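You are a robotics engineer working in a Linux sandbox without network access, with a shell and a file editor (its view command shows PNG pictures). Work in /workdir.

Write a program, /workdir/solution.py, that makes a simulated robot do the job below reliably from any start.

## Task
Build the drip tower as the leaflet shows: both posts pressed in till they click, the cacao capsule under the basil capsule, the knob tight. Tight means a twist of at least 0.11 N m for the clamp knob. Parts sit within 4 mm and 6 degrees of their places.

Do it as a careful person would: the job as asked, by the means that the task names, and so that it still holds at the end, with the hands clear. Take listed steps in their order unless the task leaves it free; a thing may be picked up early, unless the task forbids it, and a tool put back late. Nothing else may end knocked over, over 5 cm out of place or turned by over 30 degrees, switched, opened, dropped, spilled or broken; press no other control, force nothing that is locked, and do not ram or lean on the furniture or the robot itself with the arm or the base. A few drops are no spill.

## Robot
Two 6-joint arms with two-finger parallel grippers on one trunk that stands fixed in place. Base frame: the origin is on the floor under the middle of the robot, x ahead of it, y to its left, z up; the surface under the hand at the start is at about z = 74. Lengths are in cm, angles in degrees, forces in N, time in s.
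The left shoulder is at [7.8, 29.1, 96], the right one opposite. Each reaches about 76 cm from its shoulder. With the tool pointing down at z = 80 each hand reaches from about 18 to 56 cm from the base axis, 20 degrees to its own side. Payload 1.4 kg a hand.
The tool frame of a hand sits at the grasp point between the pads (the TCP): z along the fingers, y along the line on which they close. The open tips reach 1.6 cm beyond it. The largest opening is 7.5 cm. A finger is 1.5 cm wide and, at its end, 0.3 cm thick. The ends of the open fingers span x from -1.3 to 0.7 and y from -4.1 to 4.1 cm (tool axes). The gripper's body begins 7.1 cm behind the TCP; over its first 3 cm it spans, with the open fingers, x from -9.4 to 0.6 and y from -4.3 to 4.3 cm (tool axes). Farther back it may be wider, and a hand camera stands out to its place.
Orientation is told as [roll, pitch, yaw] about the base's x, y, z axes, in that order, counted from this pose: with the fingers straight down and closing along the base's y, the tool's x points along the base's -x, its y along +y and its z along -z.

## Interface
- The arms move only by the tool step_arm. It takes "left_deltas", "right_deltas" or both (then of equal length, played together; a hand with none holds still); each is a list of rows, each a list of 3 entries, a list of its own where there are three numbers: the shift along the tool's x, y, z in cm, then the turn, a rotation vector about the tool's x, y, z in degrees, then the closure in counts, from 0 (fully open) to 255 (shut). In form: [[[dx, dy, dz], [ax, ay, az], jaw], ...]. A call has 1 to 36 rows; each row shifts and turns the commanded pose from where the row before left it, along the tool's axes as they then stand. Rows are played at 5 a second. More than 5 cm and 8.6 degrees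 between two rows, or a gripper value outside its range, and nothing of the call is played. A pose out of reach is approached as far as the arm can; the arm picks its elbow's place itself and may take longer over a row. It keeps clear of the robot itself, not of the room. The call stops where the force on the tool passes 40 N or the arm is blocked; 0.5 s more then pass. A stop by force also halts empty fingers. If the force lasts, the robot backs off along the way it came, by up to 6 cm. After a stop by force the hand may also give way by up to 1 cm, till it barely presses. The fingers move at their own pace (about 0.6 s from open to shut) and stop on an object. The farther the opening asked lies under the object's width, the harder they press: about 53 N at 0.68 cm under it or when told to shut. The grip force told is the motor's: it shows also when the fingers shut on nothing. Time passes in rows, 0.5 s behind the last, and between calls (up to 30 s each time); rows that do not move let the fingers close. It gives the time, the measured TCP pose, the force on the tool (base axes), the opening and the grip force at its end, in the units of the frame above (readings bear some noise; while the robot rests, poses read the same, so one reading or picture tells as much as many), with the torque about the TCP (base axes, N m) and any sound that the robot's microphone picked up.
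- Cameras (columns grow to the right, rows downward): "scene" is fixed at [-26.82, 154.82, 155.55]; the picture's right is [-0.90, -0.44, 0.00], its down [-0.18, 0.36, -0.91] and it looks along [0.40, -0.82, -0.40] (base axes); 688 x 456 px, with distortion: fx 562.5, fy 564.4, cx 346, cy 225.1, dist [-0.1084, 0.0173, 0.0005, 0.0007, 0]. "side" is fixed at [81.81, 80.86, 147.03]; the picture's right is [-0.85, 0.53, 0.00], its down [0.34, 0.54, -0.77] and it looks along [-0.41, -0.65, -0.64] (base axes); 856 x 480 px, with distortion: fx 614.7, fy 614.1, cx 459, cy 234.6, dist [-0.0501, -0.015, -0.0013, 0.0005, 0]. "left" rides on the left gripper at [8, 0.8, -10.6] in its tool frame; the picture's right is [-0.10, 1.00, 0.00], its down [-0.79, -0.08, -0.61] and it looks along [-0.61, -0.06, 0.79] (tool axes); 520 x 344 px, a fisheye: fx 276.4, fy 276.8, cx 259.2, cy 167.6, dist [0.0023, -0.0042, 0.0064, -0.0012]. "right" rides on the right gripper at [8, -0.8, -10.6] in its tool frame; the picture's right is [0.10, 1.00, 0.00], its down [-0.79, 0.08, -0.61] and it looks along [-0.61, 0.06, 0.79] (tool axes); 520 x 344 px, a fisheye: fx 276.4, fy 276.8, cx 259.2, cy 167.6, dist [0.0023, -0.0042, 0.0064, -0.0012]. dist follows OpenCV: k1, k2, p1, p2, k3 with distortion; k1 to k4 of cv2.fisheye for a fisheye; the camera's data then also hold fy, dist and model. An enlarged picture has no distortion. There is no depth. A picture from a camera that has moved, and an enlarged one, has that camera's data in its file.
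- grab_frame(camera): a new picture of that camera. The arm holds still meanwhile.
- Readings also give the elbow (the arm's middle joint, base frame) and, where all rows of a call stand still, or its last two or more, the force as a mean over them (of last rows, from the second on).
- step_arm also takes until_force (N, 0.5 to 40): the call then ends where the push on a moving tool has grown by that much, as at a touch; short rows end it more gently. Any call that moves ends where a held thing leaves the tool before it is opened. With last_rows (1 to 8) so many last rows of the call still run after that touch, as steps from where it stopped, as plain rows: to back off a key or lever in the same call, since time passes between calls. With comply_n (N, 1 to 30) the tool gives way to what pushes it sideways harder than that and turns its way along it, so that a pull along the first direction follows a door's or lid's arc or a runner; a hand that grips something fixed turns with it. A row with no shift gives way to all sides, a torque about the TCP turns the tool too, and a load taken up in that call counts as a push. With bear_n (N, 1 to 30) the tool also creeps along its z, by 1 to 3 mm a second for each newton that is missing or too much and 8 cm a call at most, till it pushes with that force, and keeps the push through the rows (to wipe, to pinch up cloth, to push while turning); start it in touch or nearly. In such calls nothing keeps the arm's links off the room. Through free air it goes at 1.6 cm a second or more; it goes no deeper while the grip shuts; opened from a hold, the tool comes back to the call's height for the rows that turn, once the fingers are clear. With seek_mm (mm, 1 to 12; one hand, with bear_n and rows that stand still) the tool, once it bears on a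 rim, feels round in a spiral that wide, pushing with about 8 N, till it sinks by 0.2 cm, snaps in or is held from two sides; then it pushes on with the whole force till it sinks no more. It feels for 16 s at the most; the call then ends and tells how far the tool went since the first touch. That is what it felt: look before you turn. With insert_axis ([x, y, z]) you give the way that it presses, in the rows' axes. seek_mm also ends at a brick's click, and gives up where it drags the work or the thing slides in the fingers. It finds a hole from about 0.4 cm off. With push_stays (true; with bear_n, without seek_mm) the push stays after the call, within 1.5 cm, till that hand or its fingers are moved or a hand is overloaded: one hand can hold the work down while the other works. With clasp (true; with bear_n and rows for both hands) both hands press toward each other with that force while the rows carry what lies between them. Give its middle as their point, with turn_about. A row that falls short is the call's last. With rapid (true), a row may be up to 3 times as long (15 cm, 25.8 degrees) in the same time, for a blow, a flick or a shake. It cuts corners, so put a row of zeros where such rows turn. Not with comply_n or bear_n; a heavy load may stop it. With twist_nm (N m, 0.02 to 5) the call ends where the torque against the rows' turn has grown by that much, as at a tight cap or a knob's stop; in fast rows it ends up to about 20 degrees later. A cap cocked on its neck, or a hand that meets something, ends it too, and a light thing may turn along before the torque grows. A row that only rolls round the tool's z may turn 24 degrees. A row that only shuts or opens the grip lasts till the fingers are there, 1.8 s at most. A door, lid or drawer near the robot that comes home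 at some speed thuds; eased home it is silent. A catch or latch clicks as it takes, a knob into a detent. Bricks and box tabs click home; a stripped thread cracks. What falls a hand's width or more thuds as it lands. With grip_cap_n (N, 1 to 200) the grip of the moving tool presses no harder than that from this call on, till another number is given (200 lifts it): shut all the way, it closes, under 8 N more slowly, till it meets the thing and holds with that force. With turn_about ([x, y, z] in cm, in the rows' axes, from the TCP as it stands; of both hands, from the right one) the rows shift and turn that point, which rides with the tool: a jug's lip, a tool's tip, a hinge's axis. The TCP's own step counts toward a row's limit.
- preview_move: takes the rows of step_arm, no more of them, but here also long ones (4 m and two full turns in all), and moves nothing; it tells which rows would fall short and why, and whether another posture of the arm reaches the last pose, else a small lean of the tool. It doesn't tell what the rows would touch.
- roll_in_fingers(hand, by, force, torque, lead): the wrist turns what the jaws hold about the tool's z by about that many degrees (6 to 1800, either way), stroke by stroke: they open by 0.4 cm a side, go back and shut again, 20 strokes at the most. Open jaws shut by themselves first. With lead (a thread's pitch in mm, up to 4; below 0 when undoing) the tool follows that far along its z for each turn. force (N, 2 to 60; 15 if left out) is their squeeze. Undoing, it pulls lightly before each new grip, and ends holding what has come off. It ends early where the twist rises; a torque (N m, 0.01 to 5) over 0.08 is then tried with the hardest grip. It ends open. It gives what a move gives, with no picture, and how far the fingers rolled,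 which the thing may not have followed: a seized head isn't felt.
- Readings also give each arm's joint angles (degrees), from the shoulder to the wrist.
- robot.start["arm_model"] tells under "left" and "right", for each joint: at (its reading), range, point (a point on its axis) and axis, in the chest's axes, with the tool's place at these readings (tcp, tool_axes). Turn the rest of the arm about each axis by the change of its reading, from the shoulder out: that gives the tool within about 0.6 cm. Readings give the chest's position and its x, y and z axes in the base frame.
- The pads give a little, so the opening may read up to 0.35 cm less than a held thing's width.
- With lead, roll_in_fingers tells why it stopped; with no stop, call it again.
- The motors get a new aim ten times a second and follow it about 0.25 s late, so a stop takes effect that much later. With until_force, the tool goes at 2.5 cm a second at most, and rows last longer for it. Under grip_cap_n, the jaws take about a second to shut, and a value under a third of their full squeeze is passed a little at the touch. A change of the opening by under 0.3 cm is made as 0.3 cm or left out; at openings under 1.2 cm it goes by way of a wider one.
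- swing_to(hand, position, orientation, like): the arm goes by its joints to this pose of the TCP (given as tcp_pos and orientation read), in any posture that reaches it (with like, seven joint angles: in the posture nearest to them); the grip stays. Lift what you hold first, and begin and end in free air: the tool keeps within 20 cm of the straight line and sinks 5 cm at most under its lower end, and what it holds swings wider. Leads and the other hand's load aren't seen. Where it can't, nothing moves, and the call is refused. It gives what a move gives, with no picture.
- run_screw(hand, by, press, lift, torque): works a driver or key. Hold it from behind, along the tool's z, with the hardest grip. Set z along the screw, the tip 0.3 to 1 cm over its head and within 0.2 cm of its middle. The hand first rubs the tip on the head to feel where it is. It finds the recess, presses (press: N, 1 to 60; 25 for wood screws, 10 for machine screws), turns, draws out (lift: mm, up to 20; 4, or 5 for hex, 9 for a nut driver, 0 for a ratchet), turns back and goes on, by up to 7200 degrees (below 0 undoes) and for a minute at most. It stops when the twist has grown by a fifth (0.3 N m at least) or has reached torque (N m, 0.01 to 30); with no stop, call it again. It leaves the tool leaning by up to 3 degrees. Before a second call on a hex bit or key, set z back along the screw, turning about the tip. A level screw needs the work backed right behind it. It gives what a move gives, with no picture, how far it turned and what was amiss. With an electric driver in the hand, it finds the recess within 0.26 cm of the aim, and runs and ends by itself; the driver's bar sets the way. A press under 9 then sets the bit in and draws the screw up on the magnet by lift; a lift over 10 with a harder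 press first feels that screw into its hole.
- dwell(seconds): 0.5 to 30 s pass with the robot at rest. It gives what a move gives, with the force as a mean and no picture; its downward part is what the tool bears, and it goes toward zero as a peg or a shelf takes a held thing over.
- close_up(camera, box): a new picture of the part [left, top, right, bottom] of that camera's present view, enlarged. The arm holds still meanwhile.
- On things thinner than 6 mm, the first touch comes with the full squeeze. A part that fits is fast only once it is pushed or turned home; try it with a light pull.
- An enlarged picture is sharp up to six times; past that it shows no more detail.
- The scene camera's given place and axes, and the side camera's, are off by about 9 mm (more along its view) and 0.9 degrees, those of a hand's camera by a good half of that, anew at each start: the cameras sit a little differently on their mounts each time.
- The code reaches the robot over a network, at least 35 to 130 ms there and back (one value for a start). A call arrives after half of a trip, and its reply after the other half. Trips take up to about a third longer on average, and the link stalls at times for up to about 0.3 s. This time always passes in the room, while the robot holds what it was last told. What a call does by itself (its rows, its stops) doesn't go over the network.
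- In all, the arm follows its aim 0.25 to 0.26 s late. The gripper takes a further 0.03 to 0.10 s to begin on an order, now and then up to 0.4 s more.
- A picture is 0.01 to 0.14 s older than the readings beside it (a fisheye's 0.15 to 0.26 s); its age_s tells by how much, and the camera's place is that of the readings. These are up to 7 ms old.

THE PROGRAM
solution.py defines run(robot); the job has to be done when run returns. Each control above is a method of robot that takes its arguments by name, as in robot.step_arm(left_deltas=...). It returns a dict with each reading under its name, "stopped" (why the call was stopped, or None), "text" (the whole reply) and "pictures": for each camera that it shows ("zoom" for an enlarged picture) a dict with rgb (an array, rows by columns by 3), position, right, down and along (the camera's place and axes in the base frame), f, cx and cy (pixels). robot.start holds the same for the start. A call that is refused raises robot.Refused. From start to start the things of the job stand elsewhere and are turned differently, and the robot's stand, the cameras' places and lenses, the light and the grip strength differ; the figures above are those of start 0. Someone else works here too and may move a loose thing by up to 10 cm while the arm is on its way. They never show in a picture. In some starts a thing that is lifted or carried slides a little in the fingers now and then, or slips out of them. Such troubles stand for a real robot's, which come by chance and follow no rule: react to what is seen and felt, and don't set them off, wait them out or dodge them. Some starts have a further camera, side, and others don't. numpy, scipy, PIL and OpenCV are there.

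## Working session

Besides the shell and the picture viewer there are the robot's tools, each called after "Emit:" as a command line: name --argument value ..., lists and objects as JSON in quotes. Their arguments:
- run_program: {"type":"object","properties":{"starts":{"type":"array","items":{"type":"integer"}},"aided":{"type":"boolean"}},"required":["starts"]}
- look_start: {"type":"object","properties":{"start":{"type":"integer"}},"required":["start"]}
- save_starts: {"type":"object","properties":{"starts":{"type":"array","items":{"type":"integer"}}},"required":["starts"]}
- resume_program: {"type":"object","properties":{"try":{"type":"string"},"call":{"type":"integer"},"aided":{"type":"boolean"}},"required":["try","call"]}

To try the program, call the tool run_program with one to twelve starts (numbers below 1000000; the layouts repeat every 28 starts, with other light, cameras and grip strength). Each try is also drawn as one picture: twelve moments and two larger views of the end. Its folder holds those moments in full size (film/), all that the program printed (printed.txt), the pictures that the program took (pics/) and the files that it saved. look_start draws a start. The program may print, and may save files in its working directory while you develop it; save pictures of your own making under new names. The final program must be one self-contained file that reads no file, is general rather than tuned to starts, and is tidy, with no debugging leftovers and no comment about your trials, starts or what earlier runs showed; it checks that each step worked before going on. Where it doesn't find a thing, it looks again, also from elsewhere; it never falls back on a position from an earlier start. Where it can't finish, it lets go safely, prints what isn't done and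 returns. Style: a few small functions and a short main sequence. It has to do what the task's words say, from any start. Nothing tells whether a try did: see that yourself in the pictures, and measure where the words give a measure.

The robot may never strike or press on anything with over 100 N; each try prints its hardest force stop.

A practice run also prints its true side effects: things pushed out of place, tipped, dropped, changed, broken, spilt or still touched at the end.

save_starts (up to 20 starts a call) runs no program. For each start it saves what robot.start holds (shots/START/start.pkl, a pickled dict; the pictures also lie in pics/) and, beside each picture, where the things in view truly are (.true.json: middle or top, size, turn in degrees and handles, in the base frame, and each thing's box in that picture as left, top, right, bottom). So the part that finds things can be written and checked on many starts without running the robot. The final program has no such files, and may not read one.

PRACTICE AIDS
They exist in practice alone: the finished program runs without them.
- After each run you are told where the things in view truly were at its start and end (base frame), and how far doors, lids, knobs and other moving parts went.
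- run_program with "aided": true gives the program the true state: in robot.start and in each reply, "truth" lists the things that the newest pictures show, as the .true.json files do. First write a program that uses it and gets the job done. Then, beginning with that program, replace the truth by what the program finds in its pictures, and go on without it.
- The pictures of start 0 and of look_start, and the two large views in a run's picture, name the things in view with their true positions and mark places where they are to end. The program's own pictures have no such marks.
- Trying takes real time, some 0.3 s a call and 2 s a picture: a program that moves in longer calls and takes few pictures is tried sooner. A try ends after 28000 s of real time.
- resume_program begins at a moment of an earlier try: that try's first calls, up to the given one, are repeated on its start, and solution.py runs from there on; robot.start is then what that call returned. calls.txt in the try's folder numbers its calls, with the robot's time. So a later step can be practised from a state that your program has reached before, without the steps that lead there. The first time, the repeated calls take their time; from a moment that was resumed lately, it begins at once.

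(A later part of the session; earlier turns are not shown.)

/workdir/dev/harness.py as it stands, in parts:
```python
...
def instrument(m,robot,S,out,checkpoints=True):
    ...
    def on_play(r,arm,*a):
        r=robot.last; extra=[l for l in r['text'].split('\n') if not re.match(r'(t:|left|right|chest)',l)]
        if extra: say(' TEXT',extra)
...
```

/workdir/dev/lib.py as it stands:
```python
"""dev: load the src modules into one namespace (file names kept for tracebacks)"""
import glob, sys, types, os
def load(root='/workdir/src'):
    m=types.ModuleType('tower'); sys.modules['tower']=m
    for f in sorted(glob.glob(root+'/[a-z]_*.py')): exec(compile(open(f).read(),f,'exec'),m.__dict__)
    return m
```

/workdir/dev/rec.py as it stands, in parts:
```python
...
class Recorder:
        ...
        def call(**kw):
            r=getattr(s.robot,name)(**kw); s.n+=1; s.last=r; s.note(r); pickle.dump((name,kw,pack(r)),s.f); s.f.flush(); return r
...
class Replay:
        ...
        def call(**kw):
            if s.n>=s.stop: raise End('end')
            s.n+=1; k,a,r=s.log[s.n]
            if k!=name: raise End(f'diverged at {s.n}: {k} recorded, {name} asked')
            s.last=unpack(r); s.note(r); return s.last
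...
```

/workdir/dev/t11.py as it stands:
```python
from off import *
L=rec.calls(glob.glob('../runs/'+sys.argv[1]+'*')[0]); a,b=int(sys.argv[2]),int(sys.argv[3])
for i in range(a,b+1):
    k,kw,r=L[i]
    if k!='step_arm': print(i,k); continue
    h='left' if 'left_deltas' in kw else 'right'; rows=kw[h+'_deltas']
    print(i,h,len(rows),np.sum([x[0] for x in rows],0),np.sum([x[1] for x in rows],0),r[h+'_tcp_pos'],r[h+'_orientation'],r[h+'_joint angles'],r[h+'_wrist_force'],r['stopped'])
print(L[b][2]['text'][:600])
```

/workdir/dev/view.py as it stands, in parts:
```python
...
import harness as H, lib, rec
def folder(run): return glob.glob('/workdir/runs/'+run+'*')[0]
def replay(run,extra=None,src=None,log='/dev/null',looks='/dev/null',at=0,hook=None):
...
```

Emit:
run_program --starts '[29,2,32,9,12,17]' --aided true

```text
start 29: the program ran to its end; ended at 1712 s after 1101 calls; force stops 0; side effects: none; picture: runs/021_start29/film.png
truly, at the start (base frame, cm): tower base middle [48.4, 6.6, 75.5], turned -167.0 degrees; small flask middle [52.3, 48.5, 77.2], turned -114.0 degrees; drip funnel middle [71.1, 16.2, 79.1], turned -93.0 degrees; small ring arm middle [39.7, -12.2, 74.8], turned -90.0 degrees; large ring arm middle [49.5, -9.9, 74.8], turned -88.0 degrees; infusion glass middle [40.7, 51.9, 77.4], turned -91.0 degrees; stem filter middle [33.0, 30.2, 77.6], turned -171.0 degrees; cacao capsule middle [43.0, -26.9, 75.1], turned 116.0 degrees; basil capsule middle [52.2, -40.9, 75.1], turned -11.0 degrees; drip spreader middle [53.6, 22.1, 74.8], turned -80.0 degrees; rum reservoir middle [36.1, 42.6, 77.7], turned 30.0 degrees; reservoir lid middle [46.9, 35.0, 74.8], turned -73.0 degrees; valve needle middle [68.0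, -24.1, 78.5], turned -62.0 degrees; long post middle [61.9, -12.5, 84.0], turned -62.0 degrees; short post middle [64.9, -18.3, 83.0], turned -62.0 degrees; clamp knob middle [35.3, -22.8, 75.3], turned -105.0 degrees
truly, at the end (base frame, cm): tower base middle [40.3, -3.5, 75.5], turned -173.0 degrees; small flask middle [36.9, -3.9, 79.6], turned 178.0 degrees; drip funnel middle [37.0, -4.0, 83.5], turned -113.0 degrees; small ring arm middle [40.1, -3.5, 89.3], turned -173.0 degrees; large ring arm middle [40.0, -3.5, 99.3], turned -173.0 degrees; infusion glass middle [36.9, -4.0, 89.5], turned -173.0 degrees; stem filter middle [36.9, -4.0, 91.0], turned 123.0 degrees; cacao capsule middle [36.8, -4.0, 88.9], turned 154.0 degrees; basil capsule middle [36.9, -4.0, 91.0], turned 46.0 degrees; drip spreader middle [36.9, -4.0, 93.1], turned -131.0 degrees; rum reservoir middle [36.8, -4.0, 100.0], turned -50.0 degrees; reservoir lid middle [36.8, -4.1, 103.9], turned -140.0 degrees; valve needle middle [36.9, -4.1, 102.3], turned -22.0 degrees; long post middle [45.3, -2.9, 82.5], turned -83.0 degrees; short post middle [45.3, -2.9, 94.7], turned -83.0 degrees; clamp knob middle [45.3, -2.9, 101.4], turned -93.0 degrees
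finished
15 built; calls 1101 wall 2073 cpu 70 MB 532

start 2: the program ran to its end; ended at 1830 s after 1114 calls; force stops 0; side effects: none; picture: runs/021_start2/film.png
truly, at the start (base frame, cm): tower base middle [53.5, 5.1, 75.5], turned -89.0 degrees; small flask middle [41.4, 18.6, 77.2], turned -42.0 degrees; drip funnel middle [59.3, 22.2, 79.1], turned -92.0 degrees; small ring arm middle [36.1, 1.5, 74.8], turned -178.0 degrees; large ring arm middle [55.2, -18.7, 74.8], turned 29.0 degrees; infusion glass middle [71.7, 40.7, 77.4], turned 133.0 degrees; stem filter middle [47.4, 30.0, 77.6], turned -82.0 degrees; cacao capsule middle [51.3, -34.2, 75.1], turned -100.0 degrees; basil capsule middle [42.7, -39.0, 75.1], turned 55.0 degrees; drip spreader middle [39.3, 36.7, 74.8], turned 109.0 degrees; rum reservoir middle [41.4, 44.1, 77.7], turned 128.0 degrees; reservoir lid middle [52.0, 54.9, 74.8], turned -4.0 degrees; valve needle middle [71.8, -22.5, 78.5], turned -74.0 degrees; long post middle [68.2, -9.9, 84.0], turned -74.0 degrees; short post middle [70.0, -16.1, 83.0], turned -74.0 degrees; clamp knob middle [52.4, -45.5, 75.3], turned -60.0 degrees
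truly, at the end (base frame, cm): tower base middle [38.3, -2.4, 75.5], turned -174.0 degrees; small flask middle [34.9, -2.9, 79.6], turned -82.0 degrees; drip funnel middle [34.9, -3.0, 83.5], turned -145.0 degrees; small ring arm middle [38.1, -2.3, 89.2], turned -175.0 degrees; large ring arm middle [37.7, -2.3, 99.3], turned -176.0 degrees; infusion glass middle [34.8, -2.6, 89.3], turned 62.0 degrees; stem filter middle [34.7, -2.6, 90.8], turned -135.0 degrees; cacao capsule middle [34.7, -2.6, 88.7], turned -68.0 degrees; basil capsule middle [34.6, -2.5, 90.8], turned 119.0 degrees; drip spreader middle [34.7, -2.6, 92.9], turned 9.0 degrees; rum reservoir middle [34.6, -2.5, 99.9], turned 57.0 degrees; reservoir lid middle [34.6, -2.5, 103.8], turned -91.0 degrees; valve needle middle [34.6, -2.5, 102.2], turned -55.0 degrees; long post middle [43.3, -1.9, 82.5], turned -85.0 degrees; short post middle [43.1, -1.9, 94.8], turned -85.0 degrees; clamp knob middle [43.0, -1.9, 101.5], turned -29.0 degrees
cacao capsule: the cacao capsule is not where it was
valve needle: the valve needle cannot be set down as it is held
finished
15 built; calls 1114 wall 2150 cpu 97 MB 578

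start 32: the program ran to its end; ended at 1681 s after 1077 calls; force stops 0; side effects: none; picture: runs/021_start32/film.png
truly, at the start (base frame, cm): tower base middle [54.6, 4.5, 75.5], turned -173.0 degrees; small flask middle [48.3, 18.7, 77.2], turned -19.0 degrees; drip funnel middle [57.2, 28.0, 79.1], turned -90.0 degrees; small ring arm middle [30.8, -1.0, 74.8], turned 20.0 degrees; large ring arm middle [50.7, -14.8, 74.8], turned -172.0 degrees; infusion glass middle [66.0, 25.9, 77.4], turned 65.0 degrees; stem filter middle [45.4, 40.7, 77.6], turned -148.0 degrees; cacao capsule middle [42.0, -27.8, 75.1], turned -114.0 degrees; basil capsule middle [55.3, -37.1, 75.1], turned -146.0 degrees; drip spreader middle [35.9, 9.0, 74.8], turned -85.0 degrees; rum reservoir middle [47.2, 52.4, 77.7], turned 30.0 degrees; reservoir lid middle [35.5, 20.7, 74.8], turned -146.0 degrees; valve needle middle [66.6, -20.4, 78.5], turned -99.0 degrees; long post middle [68.6, -7.4, 84.0], turned -99.0 degrees; short post middle [67.6, -13.8, 83.0], turned -99.0 degrees; clamp knob middle [30.7, -30.2, 75.3], turned 38.0 degrees
truly, at the end (base frame, cm): tower base middle [40.7, -2.7, 75.5], turned -175.0 degrees; small flask middle [37.3, -3.2, 79.6], turned -44.0 degrees; drip funnel middle [37.4, -3.2, 83.5], turned -145.0 degrees; small ring arm middle [40.5, -2.8, 89.3], turned -175.0 degrees; large ring arm middle [40.4, -2.7, 99.3], turned -176.0 degrees; infusion glass middle [37.3, -3.1, 89.5], turned 9.0 degrees; stem filter middle [37.3, -3.0, 91.0], turned 142.0 degrees; cacao capsule middle [37.2, -3.1, 88.9], turned -63.0 degrees; basil capsule middle [37.2, -3.0, 91.0], turned -111.0 degrees; drip spreader middle [37.3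, -3.1, 93.1], turned -109.0 degrees; rum reservoir middle [37.3, -2.9, 100.0], turned -36.0 degrees; reservoir lid middle [37.3, -2.9, 103.9], turned -155.0 degrees; valve needle middle [37.3, -2.9, 102.3], turned -67.0 degrees; long post middle [45.7, -2.3, 82.5], turned -85.0 degrees; short post middle [45.7, -2.3, 94.7], turned -85.0 degrees; clamp knob middle [45.7, -2.3, 101.4], turned 65.0 degrees
large ring arm: the large ring arm is not where it was
valve needle: the valve needle cannot be set down as it is held
valve needle: the valve needle cannot be set down as it is held
valve needle: the valve needle cannot be set down as it is held
finished
15 built; calls 1077 wall 1943 cpu 102 MB 554

start 9: the program ran to its end; ended at 460 s after 353 calls; force stops 0; side effects: dt arm low is still touched; picture: runs/021_start9/film.png
truly, at the start (base frame, cm): tower base middle [32.5, 14.3, 75.5], turned 179.0 degrees; small flask middle [25.7, 25.3, 77.2], turned -167.0 degrees; drip funnel middle [56.1, 30.6, 79.1], turned -107.0 degrees; small ring arm middle [34.0, -29.3, 74.8], turned -53.0 degrees; large ring arm middle [56.4, 7.9, 74.8], turned -4.0 degrees; infusion glass middle [42.7, 35.8, 77.4], turned 85.0 degrees; stem filter middle [57.2, 18.3, 77.6], turned -146.0 degrees; cacao capsule middle [40.1, -12.6, 75.1], turned 47.0 degrees; basil capsule middle [40.0, -4.1, 75.1], turned -21.0 degrees; drip spreader middle [33.0, 36.5, 74.8], turned -164.0 degrees; rum reservoir middle [35.8, 53.1, 77.7], turned 71.0 degrees; reservoir lid middle [45.9, 25.7, 74.8], turned 15.0 degrees; valve needle middle [52.6, -24.4, 78.5], turned -124.0 degrees; long post middle [59.9, -13.4, 84.0], turned -124.0 degrees; short post middle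 [56.3, -18.8, 83.0], turned -124.0 degrees; clamp knob middle [63.5, -35.6, 75.3], turned 149.0 degrees
truly, at the end (base frame, cm): tower base middle [36.8, 1.2, 75.5], turned 179.0 degrees; small flask middle [33.4, 1.3, 79.6], turned -169.0 degrees; drip funnel middle [33.5, 1.2, 83.5], turned -152.0 degrees; small ring arm middle [35.5, -42.5, 100.6], turned -136.0 degrees; large ring arm middle [56.4, 7.9, 74.8], turned -4.0 degrees; infusion glass middle [42.7, 35.8, 77.4], turned 85.0 degrees; stem filter middle [57.2, 18.3, 77.6], turned -146.0 degrees; cacao capsule middle [40.1, -12.6, 75.1], turned 47.0 degrees; basil capsule middle [43.6, -20.1, 75.1], turned -50.0 degrees; drip spreader middle [33.0, 36.5, 74.8], turned -164.0 degrees; rum reservoir middle [35.8, 53.1, 77.7], turned 71.0 degrees; reservoir lid middle [45.9, 25.7, 74.8], turned 15.0 degrees; valve needle middle [52.6, -24.4, 78.5], turned -124.0 degrees; long post middle [41.8, 1.1, 82.5], turned 179.0 degrees; short post middle [56.3, -18.8, 83.0], turned -124.0 degrees; clamp knob middle [63.5, -35.6, 75.3], turned 149.0 degrees
small ring arm: the small ring arm cannot be set down as it is held
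small ring arm: there is no place for the small ring arm
small ring arm: there is no place for the small ring arm
small ring arm: there is no place for the small ring arm
small ring arm: there is no place for the small ring arm
small ring arm: there is no place for the small ring arm
small ring arm: there is no place for the small ring arm
small ring arm: there is no place for the small ring arm
small ring arm: there is no place for the small ring arm
ended: Trouble('the small ring arm could not be built in')
3 built; calls 353 wall 487 cpu 52 MB 535

start 12: the program ran to its end; ended at 2184 s after 1460 calls; force stops 0; side effects: dt lid is still touched; picture: runs/021_start12/film.png
truly, at the start (base frame, cm): tower base middle [53.7, 14.7, 75.5], turned 91.0 degrees; small flask middle [35.9, 6.5, 77.2], turned -172.0 degrees; drip funnel middle [60.1, 34.3, 79.1], turned -95.0 degrees; small ring arm middle [31.4, 19.2, 74.8], turned 73.0 degrees; large ring arm middle [38.3, -7.6, 74.8], turned 22.0 degrees; infusion glass middle [54.6, 61.3, 77.4], turned 3.0 degrees; stem filter middle [41.0, 30.9, 77.6], turned -84.0 degrees; cacao capsule middle [35.0, -22.9, 75.1], turned -54.0 degrees; basil capsule middle [46.4, -26.1, 75.1], turned 32.0 degrees; drip spreader middle [26.2, 43.6, 74.8], turned -19.0 degrees; rum reservoir middle [34.7, 53.9, 77.7], turned -32.0 degrees; reservoir lid middle [26.4, 32.4, 74.8], turned -97.0 degrees; valve needle middle [60.2, -14.9, 78.5], turned -78.0 degrees; long post middle [57.4, -2.1, 84.0], turned -78.0 degrees; short post middle [58.8, -8.5, 83.0], turned -78.0 degrees; clamp knob middle [47.1, -18.5, 75.3], turned 109.0 degrees
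truly, at the end (base frame, cm): tower base middle [39.0, -3.4, 75.5], turned 175.0 degrees; small flask middle [35.7, -3.2, 79.6], turned 167.0 degrees; drip funnel middle [35.7, -3.2, 83.5], turned -155.0 degrees; small ring arm middle [38.8, -3.4, 89.3], turned 174.0 degrees; large ring arm middle [38.7, -3.5, 99.3], turned 175.0 degrees; infusion glass middle [35.5, -3.0, 89.5], turned -66.0 degrees; stem filter middle [35.4, -3.0, 91.0], turned -134.0 degrees; cacao capsule middle [35.4, -3.0, 88.9], turned -31.0 degrees; basil capsule middle [35.4, -3.0, 91.0], turned 71.0 degrees; drip spreader middle [35.5, -3.0, 93.1], turned -146.0 degrees; rum reservoir middle [35.5, -3.3, 100.0], turned -134.0 degrees; reservoir lid middle [29.5, -47.2, 100.9], turned 160.0 degrees; valve needle middle [60.2, -14.9, 78.5], turned -78.0 degrees; long post middle [44.0, -3.9, 82.5], turned -96.0 degrees; short post middle [44.0, -3.9, 94.7], turned -94.0 degrees; clamp knob middle [44.0, -3.9, 101.4], turned 111.0 degrees
small ring arm: the small ring arm is not where it was
small ring arm: there is no place for the small ring arm
cacao capsule: the cacao capsule is not where it was
cacao capsule: the cacao capsule cannot be found
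drip spreader: the drip spreader is not where it was
reservoir lid: the reservoir lid does not go in
reservoir lid: there is no place for the reservoir lid
reservoir lid: there is no place for the reservoir lid
reservoir lid: there is no place for the reservoir lid
reservoir lid: there is no place for the reservoir lid
reservoir lid: there is no place for the reservoir lid
reservoir lid: there is no place for the reservoir lid
reservoir lid: there is no place for the reservoir lid
reservoir lid: there is no place for the reservoir lid
ended: Trouble('the reservoir lid could not be built in')
13 built; calls 1460 wall 2592 cpu 119 MB 553

start 17: the program ran to its end; ended at 2443 s after 1697 calls; force stops 0; side effects: none; picture: runs/021_start17/film.png
truly, at the start (base frame, cm): tower base middle [41.1, 6.1, 75.5], turned -49.0 degrees; small flask middle [24.8, 11.4, 77.2], turned -102.0 degrees; drip funnel middle [57.9, 24.5, 79.1], turned -84.0 degrees; small ring arm middle [27.2, -15.3, 74.8], turned -74.0 degrees; large ring arm middle [45.1, -17.7, 74.8], turned -49.0 degrees; infusion glass middle [59.2, 2.6, 77.4], turned 131.0 degrees; stem filter middle [37.1, 45.6, 77.6], turned 84.0 degrees; cacao capsule middle [49.6, -36.7, 75.1], turned -76.0 degrees; basil capsule middle [38.9, -41.1, 75.1], turned -148.0 degrees; drip spreader middle [44.8, 47.8, 74.8], turned 27.0 degrees; rum reservoir middle [34.5, 31.3, 77.7], turned 99.0 degrees; reservoir lid middle [36.4, 23.0, 74.8], turned 5.0 degrees; valve needle middle [59.6, -25.1, 78.5], turned -88.0 degrees; long post middle [59.2, -12.0, 84.0], turned -88.0 degrees; short post middle [59.3, -18.5, 83.0], turned -88.0 degrees; clamp knob middle [34.8, -30.3, 75.3], turned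 75.0 degrees
truly, at the end (base frame, cm): tower base middle [40.2, -0.5, 75.5], turned -163.0 degrees; small flask middle [36.9, -1.5, 79.6], turned -130.0 degrees; drip funnel middle [37.0, -1.5, 83.5], turned -119.0 degrees; small ring arm middle [40.0, -0.6, 89.3], turned -163.0 degrees; large ring arm middle [39.9, -0.6, 99.3], turned -163.0 degrees; infusion glass middle [36.8, -1.6, 89.5], turned 118.0 degrees; stem filter middle [36.7, -1.7, 91.0], turned 10.0 degrees; cacao capsule middle [36.7, -1.7, 88.9], turned -31.0 degrees; basil capsule middle [36.7, -1.7, 91.0], turned -73.0 degrees; drip spreader middle [36.8, -1.7, 93.1], turned -47.0 degrees; rum reservoir middle [36.9, -1.6, 100.0], turned 43.0 degrees; reservoir lid middle [36.9, -1.6, 103.9], turned -8.0 degrees; valve needle middle [36.9, -1.6, 102.3], turned -43.0 degrees; long post middle [45.0, 0.9, 82.5], turned -73.0 degrees; short post middle [45.0, 0.9, 94.7], turned -73.0 degrees; clamp knob middle [44.9, 0.9, 101.4], turned 62.0 degrees
cacao capsule: the cacao capsule is not where it was
cacao capsule: the cacao capsule cannot be found
large ring arm: the large ring arm cannot be set down as it is held
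finished
15 built; calls 1697 wall 2503 cpu 104 MB 550
```

```bash
cd /workdir
cp -r src tmp/src_021; dev/lg 021_start9 290 353 | cut -c1-170 | head -50
```

```text
 290 look right post:.92/90 base:1.01/31 funn:1.01/17 arm:.96/78
 291 TEXT ['stops so far: 1']
 292 TEXT ['stops so far: 1']
 293 TEXT ['stops so far: 1']
 294 TEXT ['stops so far: 1']
 295 TEXT ['stops so far: 1']
 295 push [-.14 -.03 -.12 .01 -.3 .09] F [-1.4, -.5, 7.0] w 2.75 z 85.23 
 296 TEXT ['stops so far: 1']
 296 push [-.07 .04 -.1 .25 -.13 -.11] F [-3.3, -2.3, 9.6] w 2.75 z 85.12 
 297 TEXT ['stops so far: 1']
 297 push [-.11 -.06 -.03 .1 . -.] F [-.7, .1, 14.1] w 2.75 z 85.05 
 298 TEXT ['heard: snap', 'stops so far: 1']
 298 push [-.06 -.07 -.13 .02 .21 .01] F [2.0, 2.7, 16.8] w 2.75 z 84.91 
 298 let_go right 2.70
 299 TEXT ['stops so far: 1']
 300 TEXT ['stops so far: 1']
 301 TEXT ['stops so far: 1']
 303 look right post:.90/101 base:.97/32 funn:.99/18 arm:.95/93
 303 seated long post None [.02 .01 -.04] lean .2 yaw .4 z 74.90 true [41.8, 1.1, 82.5] yaw179.0 tilt0 z[74.9, 90.1]
 304 advance small ring arm
 304 set_aside small ring arm
 304 take small ring arm right tilt10 cost2.0
 305 TEXT ['stops so far: 1']
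 307 look right arm:.95/165 caps:.94/11
 308 TEXT ['stops so far: 1']
 310 look right arm:.94/155
 311 TEXT ['stops so far: 1']
 312 TEXT ['stops so far: 1']
 313 TEXT ['stops so far: 1']
 314 TEXT ['stops so far: 1']
 316 look right arm:.90/132
 316 held w .8 f 17.4 [.22 .82 .31 -.29 .32 -5.34]
 316 put_down right
 316 !! Trouble the small ring arm cannot be set down as it is held
 316 clear_hands
 318 put_back right
 319 TEXT ['stops so far: 1']
 320 TEXT ['stops so far: 1']
 320 !! Trouble there is no place for the small ring arm
 320 clear_hands
 322 put_back right
 323 TEXT ['stops so far: 1']
 324 TEXT ['stops so far: 1']
 324 !! Trouble there is no place for the small ring arm
 324 clear_hands
 326 put_back right
 327 TEXT ['stops so far: 1']
 328 TEXT ['stops so far: 1']
 328 !! Trouble there is no place for the small ring arm
 328 clear_hands
```

View /workdir/runs/021_start29/film.png

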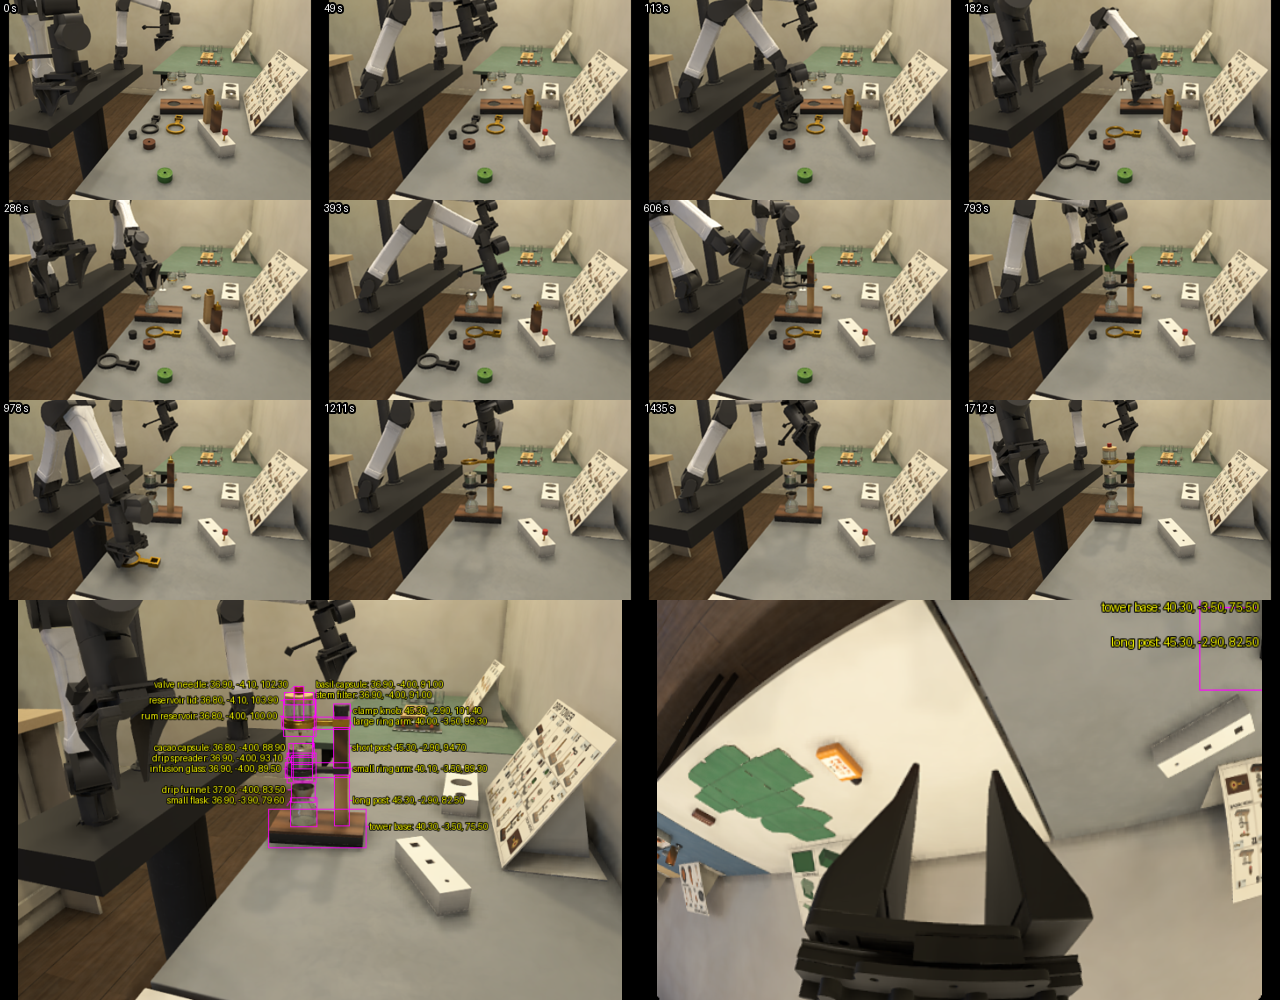

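```bash
cd /workdir/dev; sed -i "s/(t:|left|right|chest)/(t:|left|right|chest|stops so far)/" harness.py; sed -i "s/| awk -v/| grep -v \"TEXT \\\\['stops\" | awk -v/" lg; cat lg | tail -1; for s in 9 2 32 12 17; do echo == $s; ./lg 021_start$s/ | grep -B4 '!!' | grep -v "no place\|clear_hands\|put_back\|^--" | cut -c1-150 | head -42; done
```

```text
grep -E '^ *[0-9]+ ' /workdir/runs/$1*/log.txt | grep -v "TEXT \['stops" | awk -v a=${2:-0} -v b=${3:-99999} '$1>=a&&$1<=b' | sed -E 's/ +/ /g; s/\[ /[/g; s/ \]/]/g; s/\b0\./\./g' | cut -c1-${W:-190}
== 9
== 2
== 32
== 12
== 17grep: /workdir/runs/021_start9/*/log.txt: No such file or directory
grep: /workdir/runs/021_start2/*/log.txt: No such file or directory
grep: /workdir/runs/021_start32/*/log.txt: No such file or directory
grep: /workdir/runs/021_start12/*/log.txt: No such file or directory
grep: /workdir/runs/021_start17/*/log.txt: No such file or directory
```

```bash
cd /workdir/dev; sed -i 's#runs/\$1\*/log.txt#runs/$1/log.txt#' lg; sed -i "s#return glob.glob('/workdir/runs/'+run+'\*')\[0\]#return sorted(glob.glob('/workdir/runs/'+run+'*'))[0]#" view.py; for s in 9 2 32 12 17; do echo == $s; ./lg 021_start$s | grep -B4 '!!' | grep -v "no place\|clear_hands\|put_back\|^--" | cut -c1-150 | head -42; done
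```

```text
== 9
 142 push [.04 .15 .1 -.66 -.08 .25] F [-7.6, 14.6, 2.8] w 2.85 z 78.24 foot [34.3 4.42 74.05] lean .7
 143 push [-.04 -.14 .14 -.17 -.39 .17] F [-2.9, 11.2, .0] w 2.85 z 78.26 foot [34.48 3.6 74.09] lean .4
 144 push [.04 -.05 .12 -.44 -.08 .09] F [-5.1, 10.1, -.3] w 2.85 z 78.26 foot [34.88 2.7 74.08] lean .5
 145 push [.07 -.04 .09 -.24 -.3 .12] F [-5.9, 11.5, .0] w 2.88 z 78.24 foot [35.39 1.86 74.07] lean .4
 146 !! Stopped stopped in row 2 (left hand): the arm was blocked; the commanded pose is now the measured one
 310 look right arm:.94/155
 316 look right arm:.90/132
 316 held w .8 f 17.4 [.22 .82 .31 -.29 .32 -5.34]
 316 put_down right
 316 !! Trouble the small ring arm cannot be set down as it is held
== 2
 129 push [.3 .49 .1 -.66 1. 1.46] F [8.1, 3.0, 1.7] w 2.73 z 78.48 foot [54.17 4.09 74.36] lean 1.5
 130 push [.17 .75 .07 -1.09 1.12 1.67] F [.1, -2.5, 2.3] w 2.73 z 78.42 foot [54.09 3.99 74.34] lean 2.0
 131 push [.24 .67 .06 -1.09 .84 1.46] F [8.1, 1.3, 1.4] w 2.73 z 78.43 foot [53.93 3.93 74.33] lean 1.7
 132 push [.23 .57 .05 -.97 .67 1.06] F [11.8, 3.5, 3.2] w 2.73 z 78.41 foot [53.67 3.82 74.28] lean 1.4
 133 !! Stopped stopped in row 2 (right hand): the arm was blocked; the commanded pose is now the measured one
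 163 push [.07 -.14 .02 .43 .07 -.17] F [8.1, 4.2, 1.6] w 2.97 z 78.15 foot [43.88 -1.25 74.01] lean .5
 164 push [.02 -.07 .03 .05 -.07 -.38] F [7.5, 3.9, 1.7] w 2.97 z 78.16 foot [43.22 -1.7 74.02] lean .2
 165 push [.09 -.17 -. -.03 -.02 .13] F [8.2, 5.2, 2.8] w 2.97 z 78.14 foot [42.61 -1.97 74.02] lean .1
 166 push [.07 -.07 -.03 -.25 -.08 .06] F [6.3, 3.9, 3.3] w 2.97 z 78.11 foot [42.05 -2.39 74.] lean .3
 167 !! Stopped stopped in row 3 (right hand): the arm was blocked; the commanded pose is now the measured one
 604 look right filt:.96/21 caps:.00/6 base:.99/21 flas:.97/19 funn:.87/42 glas:.87/86 arm:.91/71
 609 look left filt:.00/6 caps:.00/0 funn:.92/47 glas:.91/94 arm:.72/67
 610 look right filt:.00/8 caps:.00/0 funn:.95/49 glas:.88/100 post:1.01/25 arm:.79/87
 610 seated cacao capsule False [-.03 .02 .02] lean .5 yaw -.2 z 87.88 true [34.7, -2.8, 88.9] yaw-67.0 tilt1 z[87.8, 90.0]
 610 !! Lost the cacao capsule is not where it was
 905 swing 52->-74 False [-.19 .14 -.21 -.01 .86 -1.04] [.09, -.01, .04] true [43.2, -1.9, 101.6] yaw21.0 tilt1 z[100.3, 103.0]
 910 swing 52->-74 False [-.06 .11 -.21 -.07 1.26 -1.22] [.09, -.01, .05] true [43.2, -1.9, 101.6] yaw-105.0 tilt0 z[100.3, 102.9]
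 915 swing 52->-74 False [-.21 .11 -.43 .02 1.65 -1.15] [.03, .0, .04] true [43.1, -1.8, 101.6] yaw130.0 tilt1 z[100.2, 102.9]
 920 swing 52->-74 False [-.11 .02 -.27 .29 1.35 -1.18] [.04, -.05, .08] true [43.2, -1.9, 101.5] yaw4.0 tilt1 z[100.2, 102.8]
 925 !! Stopped stopped in row 10 (right hand): the torque grew by the amount asked; the commanded pose is now the measured one
 925 swing 52->19 True [.13 -.21 -.22 .35 .09 -.] [-.07, .03, -.1] true [43.3, -1.7, 101.5] yaw-26.0 tilt1 z[100.2, 102.9]
 930 !! Stopped stopped in row 5 (right hand): the torque grew by the amount asked; the commanded pose is now the measured one
 930 swing -11->-24 True [.04 -.03 -.17 -.77 .39 .] [-.06, .06, -.01] true [43.3, -1.8, 101.5] yaw-29.0 tilt0 z[100.2, 102.8]
 935 !! Stopped stopped in row 5 (right hand): the torque grew by the amount asked; the commanded pose is now the measured one
1035 look right need:.94/35 rack:.85/37
1040 look right need:1.00/48 rack:.85/32
1040 held w 1.71 f 17.1 [-.03 . .27 -.54 .25 .]
1040 insert right valve needle
1040 !! Trouble the valve needle cannot be set down as it is held
== 32
 622 advance large ring arm
 622 take large ring arm right tilt30 cost2.4
 626 look right arm:.12/155 base:1.00/30 rack:.91/40
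 627 look right arm:.10/162 base:1.00/39 rack:.94/40
 627 !! Lost the large ring arm is not where it was
 807 swing 63->-61 False [-.02 -.01 -.25 -.12 .76 -.07] [.03, -.04, .01] true [45.7, -2.3, 101.5] yaw140.0 tilt0 z[100.2, 102.8]
 812 swing 63->-61 False [-.03 .01 -.19 .08 .45 -.14] [.0, .13, .09] true [45.7, -2.3, 101.5] yaw16.0 tilt0 z[100.2, 102.8]
 817 swing 63->-61 False [-.01 -.03 -.26 .09 .37 .18] [.01, .02, .0] true [45.7, -2.3, 101.5] yaw-108.0 tilt0 z[100.2, 102.8]
 822 swing 63->-61 False [-.04 . -.14 .16 .57 .34] [-.01, -.03, .03] true [45.7, -2.3, 101.4] yaw129.0 tilt0 z[100.1, 102.7]
 827 !! Stopped stopped in row 15 (right hand): the torque grew by the amount asked; the commanded pose is now the measured one
 827 swing 63->-3 True [.14 -. -.14 -.18 -.04 -.] [.0, -.01, -.11] true [45.7, -2.3, 101.4] yaw66.0 tilt0 z[100.1, 102.7]
 832 !! Stopped stopped in row 3 (right hand): the torque grew by the amount asked; the commanded pose is now the measured one
 832 swing 1->-4 True [-.08 -.03 -.14 -.44 .16 .] [-.01, -.06, -.12] true [45.7, -2.3, 101.4] yaw65.0 tilt0 z[100.1, 102.7]
 837 !! Stopped stopped in row 3 (right hand): the torque grew by the amount asked; the commanded pose is now the measured one
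 935 look right need:.96/36 rack:.71/47
 940 look right need:.95/44 rack:.83/47
 940 held w 1.69 f 19.8 [-.04 .13 .33 .39 .08 .14]
 940 insert right valve needle
 940 !! Trouble the valve needle cannot be set down as it is held
 968 look right need:.95/37 rack:.74/69
 973 look right need:.94/49 rack:.79/73
 973 held w 1.69 f 18.9 [.03 -.05 .22 -.91 -.93 -.16]
 973 insert right valve needle
 973 !! Trouble the valve needle cannot be set down as it is held
1002 look right need:.97/37 rack:.96/37
1007 look right need:1.00/50 rack:.99/35
1007 held w 1.67 f 18.4 [-.02 -.02 .19 .76 .11 -.22]
1007 insert right valve needle
1007 !! Trouble the valve needle cannot be set down as it is held
== 12
 371 look left post:.96/11 arm:.57/60
 372 look right post:.76/77 arm:.66/56
 373 look left post:.98/10 arm:.58/60
 374 look right post:.75/75 arm:.65/56
 374 !! Lost the small ring arm is not where it was
 635 look right filt:.89/17 caps:.00/0 base:1.00/19 funn:.85/48 glas:.83/89 arm:.86/71
 639 look left filt:.00/8 caps:.00/0 funn:.83/47 glas:.87/102 arm:.77/67
 640 look right filt:.00/4 caps:.00/0 funn:.82/50 glas:.86/93 post:.99/21 post:.98/13 arm:.79/87
 640 seated cacao capsule False [-. -.01 .] lean .3 yaw -.3 z 87.89 true [35.5, -3.1, 88.9] yaw-30.0 tilt1 z[87.8, 90.0]
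 640 !! Lost the cacao capsule is not where it was
 655 search cacao capsule
 668 missing ['cacao capsule'] leaning []
 668 survey_all
 726 missing ['cacao capsule'] leaning []
 726 !! Trouble the cacao capsule cannot be found
 772 advance drip spreader
 772 take drip spreader left tilt20 cost2.2
 776 look left spre:.84/76
 779 look left spre:.84/82
 781 !! Lost the drip spreader is not where it was
1233 swing 83->-39 False [-.04 .03 -.16 -.02 .39 .63] [-.05, .05, .05] true [44.0, -3.9, 101.6] yaw-139.0 tilt0 z[100.3, 102.9]
1238 swing 83->-39 False [.03 .02 -.04 .15 .1 .36] [-.11, -.01, .07] true [44.0, -3.9, 101.5] yaw99.0 tilt0 z[100.2, 102.8]
1243 swing 83->-39 False [-.04 .09 -.12 .15 .3 .27] [.16, -.03, .05] true [44.0, -3.9, 101.5] yaw-23.0 tilt0 z[100.2, 102.8]
1248 swing 83->-39 False [.04 .05 -.11 .07 .1 .59] [-.14, .05, .01] true [44.0, -3.9, 101.4] yaw-144.0 tilt0 z[100.1, 102.7]
1253 !! Stopped stopped in row 22 (right hand): the torque grew by the amount asked; the commanded pose is now the measured one
1253 swing 83->-16 True [.07 .1 -.11 .13 .05 -.] [.16, .04, -.07] true [44.0, -3.9, 101.4] yaw117.0 tilt0 z[100.1, 102.7]
1258 !! Stopped stopped in row 3 (right hand): the torque grew by the amount asked; the commanded pose is now the measured one
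1258 swing 22->15 True [-.04 .05 -.15 -.48 .56 .] [.04, .05, -.06] true [44.0, -3.9, 101.4] yaw112.0 tilt0 z[100.1, 102.7]
1263 !! Stopped stopped in row 3 (right hand): the torque grew by the amount asked; the commanded pose is now the measured one
1421 wiggle -> z 105.10 [37.22 -3.23 103.56]
1422 push [.31 -.01 .05 .56 .87 -.21] F [.5, -.4, 6.4] w 5.66 z 105.08 foot [37.18 -3.22 103.53] lean 1.1
1423 wiggle -> z 105.06 [37.15 -3.13 103.52]
1423 lowered to .42 [.1 .24] true [35.7, -3.1, 104.4] yaw-132.0 tilt1 z[103.5, 105.3]
1424 !! Trouble the reservoir lid does not go in
1456 !! Trouble the right arm cannot reach that far
1459 !! Trouble the right arm cannot reach that far
== 17
 618 look right filt:.87/21 caps:.00/6 base:.94/23 flas:.79/20 funn:.74/41 glas:.87/88 post:.67/12 arm:.82/72
 623 look left filt:.64/17 caps:.00/0 base:.40/32 flas:.46/13 funn:.34/48 glas:.44/102 post:.96/10 arm:.29/60
 624 look right filt:.00/8 caps:.00/0 funn:.86/48 glas:.87/92 arm:.79/69
 624 seated cacao capsule False [-.05 .01 -.01] lean .2 yaw .0 z 87.82 true [36.7, -1.7, 88.9] yaw-30.0 tilt1 z[87.8, 90.0]
 624 !! Lost the cacao capsule is not where it was
 638 search cacao capsule
 651 missing ['cacao capsule'] leaning []
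 651 survey_all
 719 missing ['cacao capsule'] leaning []
 719 !! Trouble the cacao capsule cannot be found
1287 look right arm:.88/158 base:1.00/53
1293 look right arm:.90/138 base:1.00/52
1293 held w .84 f 17.5 [.21 -.99 .24 -.66 -.16 4.82]
1293 put_down right
1293 !! Trouble the large ring arm cannot be set down as it is held
1494 swing 22->-100 False [-.06 .11 -.28 .15 .83 .01] [.0, -.04, .05] true [45.0, .9, 101.6] yaw164.0 tilt0 z[100.3, 102.9]
1499 swing 22->-100 False [-.08 .06 -.17 .22 .64 .7] [-.01, .04, .04] true [44.9, .9, 101.5] yaw43.0 tilt0 z[100.2, 102.8]
1504 swing 22->-100 False [-.09 .04 -.29 .08 .54 .46] [-.05, .06, .06] true [44.9, .9, 101.5] yaw-78.0 tilt0 z[100.2, 102.8]
1509 swing 22->-100 False [-.03 .05 -.07 .07 .34 .67] [-.05, .08, .01] true [44.9, .9, 101.4] yaw161.0 tilt0 z[100.1, 102.7]
1514 !! Stopped stopped in row 25 (left hand): the torque grew by the amount asked; the commanded pose is now the measured one
1514 swing 22->-88 True [-.11 .01 -.02 -.31 .07 .] [.0, -.01, -.13] true [45.0, .9, 101.4] yaw61.0 tilt0 z[100.1, 102.7]
1519 !! Stopped stopped in row 3 (left hand): the torque grew by the amount asked; the commanded pose is now the measured one
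1519 swing -39->-41 True [.02 .04 -.28 .14 .31 -.] [-.04, -.05, -.14] true [45.0, .9, 101.4] yaw62.0 tilt0 z[100.1, 102.7]
1524 !! Stopped stopped in row 3 (left hand): the torque grew by the amount asked; the commanded pose is now the measured one
```

```bash
cd /workdir/dev; ./lg 021_start12 1316 1385 | grep -v "push\|wiggle" | cut -c1-150 | head -48; ./lg 021_start12 352 374 | cut -c1-150;  ./lg 021_start12 772 800 | cut -c1-150
```

```text
1316 look left arm:.77/81 rese:.44/105 knob:.78/25 post:.87/25 arm:.78/15
1317 look right arm:.33/76 rese:.49/104
1321 look left arm:.63/73 rese:.83/115
1322 look right arm:.52/68 rese:.84/112 spre:.90/20
1322 seated rum reservoir True [.17 -.11 .2] lean 1.5 yaw 90.3 z 96.31 true [35.5, -3.3, 100.0] yaw-126.0 tilt0 z[96.3, 103.7]
1323 advance rum reservoir
1323 advance reservoir lid
1323 take reservoir lid right tilt45 cost3.3
1327 look right lid:.81/87
1330 look right lid:.84/84
1335 look right lid:.89/65
1335 held w 5.66 f 19.4 [.02 .13 .34 -.09 .21 .04]
1335 insert right reservoir lid
1338 line_up right reservoir lid
1340 look left rese:.88/83 lid:.83/50 knob:.95/14 arm:.69/50
1341 look right rese:.86/86 lid:.88/65 knob:.82/38 post:1.01/12 arm:.62/68
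1342 drop [.23 .04 -.36] x 1 -> [.03 -.03 -.01]
1344 look left rese:.89/82 lid:.88/46 knob:.94/14 arm:.73/50
1345 look right rese:.84/85 lid:.89/65 knob:.84/34 post:.98/12 arm:.62/65
1354 lowered to .41 [.19 .25] true [35.7, -3.1, 104.4] yaw-133.0 tilt1 z[103.5, 105.3]
1355 line_up right reservoir lid
1357 look left rese:.86/95 lid:.90/47 knob:.96/14 arm:.73/51
1358 look right rese:.85/95 lid:.89/65 knob:.80/38 post:1.00/14 arm:.64/68
1360 drop [-.02 .11 -.68] x 2 -> [.03 .06 .07]
1362 look left rese:.87/82 lid:.87/45 knob:.96/14 arm:.72/52
1363 look right rese:.87/83 lid:.85/65 knob:.86/34 post:.92/12 arm:.68/66
1366 drop [.1 .12 .09] x 3 -> [.05 -. .07]
1368 look left rese:.86/82 lid:.87/44 knob:.96/14 arm:.72/52
1369 look right rese:.84/83 lid:.86/65 knob:.88/34 post:.95/12 arm:.67/65
1371 drop [.07 .07 .11] x 2 -> [.04 -.05 .01]
1373 look left rese:.85/83 lid:.88/44 knob:.96/14 arm:.72/52
1374 look right rese:.81/85 lid:.88/65 knob:.85/34 post:.98/12 arm:.69/65
1383 lowered to .41 [.11 .25] true [35.6, -3.1, 104.4] yaw-133.0 tilt2 z[103.5, 105.3]
1384 line_up right reservoir lid
 352 look right post:.88/101 base:.96/33 funn:.96/19 post:.82/56 rack:.87/59
 352 seated long post None [.01 -. -.01] lean .2 yaw 89.9 z 74.93 true [44.0, -3.9, 82.5] yaw-95.0 tilt0 z[74.9, 90.1]
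 353 advance small ring arm
 353 take small ring arm left tilt25 cost3.2
 357 look left arm:.87/156
 360 look left arm:.84/162
 366 look left arm:.73/118
 366 held w 1.7 f 51.1 [.1 -.14 .05 .44 -.33 .68]
 366 insert left small ring arm
 369 line_up left small ring arm
 371 look left post:.96/11 arm:.57/60
 372 look right post:.76/77 arm:.66/56
 373 look left post:.98/10 arm:.58/60
 374 look right post:.75/75 arm:.65/56
 374 !! Lost the small ring arm is not where it was
 374 clear_hands
 772 advance basil capsule
 772 advance drip spreader
 772 take drip spreader left tilt20 cost2.2
 776 look left spre:.84/76
 779 look left spre:.84/82
 781 !! Lost the drip spreader is not where it was
 781 clear_hands
 782 let_go left .00
 786 advance drip spreader
 786 search drip spreader
 799 missing [] leaning []
 800 advance drip spreader
 800 take drip spreader left tilt25 cost2.3
```

```bash
cd /workdir/dev; export OMP_NUM_THREADS=1 OPENBLAS_NUM_THREADS=1; C=3 python view.py 021_start12 371 372 779 1322 1373 1374; python t11.py 021_start12 779 783 | cut -c1-400
```

```text
779 close_up
780 left 6 [-0.05 -0.01  2.59] [ 0.13 -0.11 -0.07] [25.72, 42.31, 77.9] [1.0, -15.2, 46.4] [-31.3, 8.3, 0.0, 147.4, 9.9, 94.8, 14.6] [1.1, 0.3, 8.7] None
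781 left 2 [0. 0. 0.] [0. 0. 0.] [25.73, 42.3, 77.9] [0.6, -15.1, 46.5] [-31.5, 8.3, 0.0, 147.4, 9.8, 94.4, 14.5] [1.9, 0.2, 7.6] None
782 dwell
783 left 4 [ 0.16 -0.07 -2.47] [0.09 1.24 0.04] [25.29, 41.82, 79.63] [0.8, -14.9, 46.5] [-30.9, 3.4, 0.0, 147.1, 15.4, 94.7, 15.0] [-0.7, 0.0, -0.2] None
t: 1046.6
left_tcp_pos: [25.29, 41.82, 79.63]
left_orientation: [0.8, -14.9, 46.5]
left_wrist_force: [-0.7, 0.0, -0.2]
left_moment: [0.02, 0.0, -0.03]
left_gripper_width: 0.0
left_finger_force: 28.9
left_joint angles: [-30.9, 3.4, 0.0, 147.1, 15.4, 94.7, 15.0]
left_elbow: [9.08, 31.8, 122.39]
right_tcp_pos: [29.06, -46.58, 101.78]
right_orientation: [0.8, -18.2, -29.4]
right_wrist_force: [1.2, -0.4, 0.4]
right_moment: [-0.02, 0.02, -0.01]
right_gripper_width: 5.99
right_finger_force: 0.1
right_joint angles: [-36.4, -3.9, 0.0, 99.3, 66.6, 87.0, -6.7]
right_elbow: [6.1, -30.1, 122.32]
left joint
```

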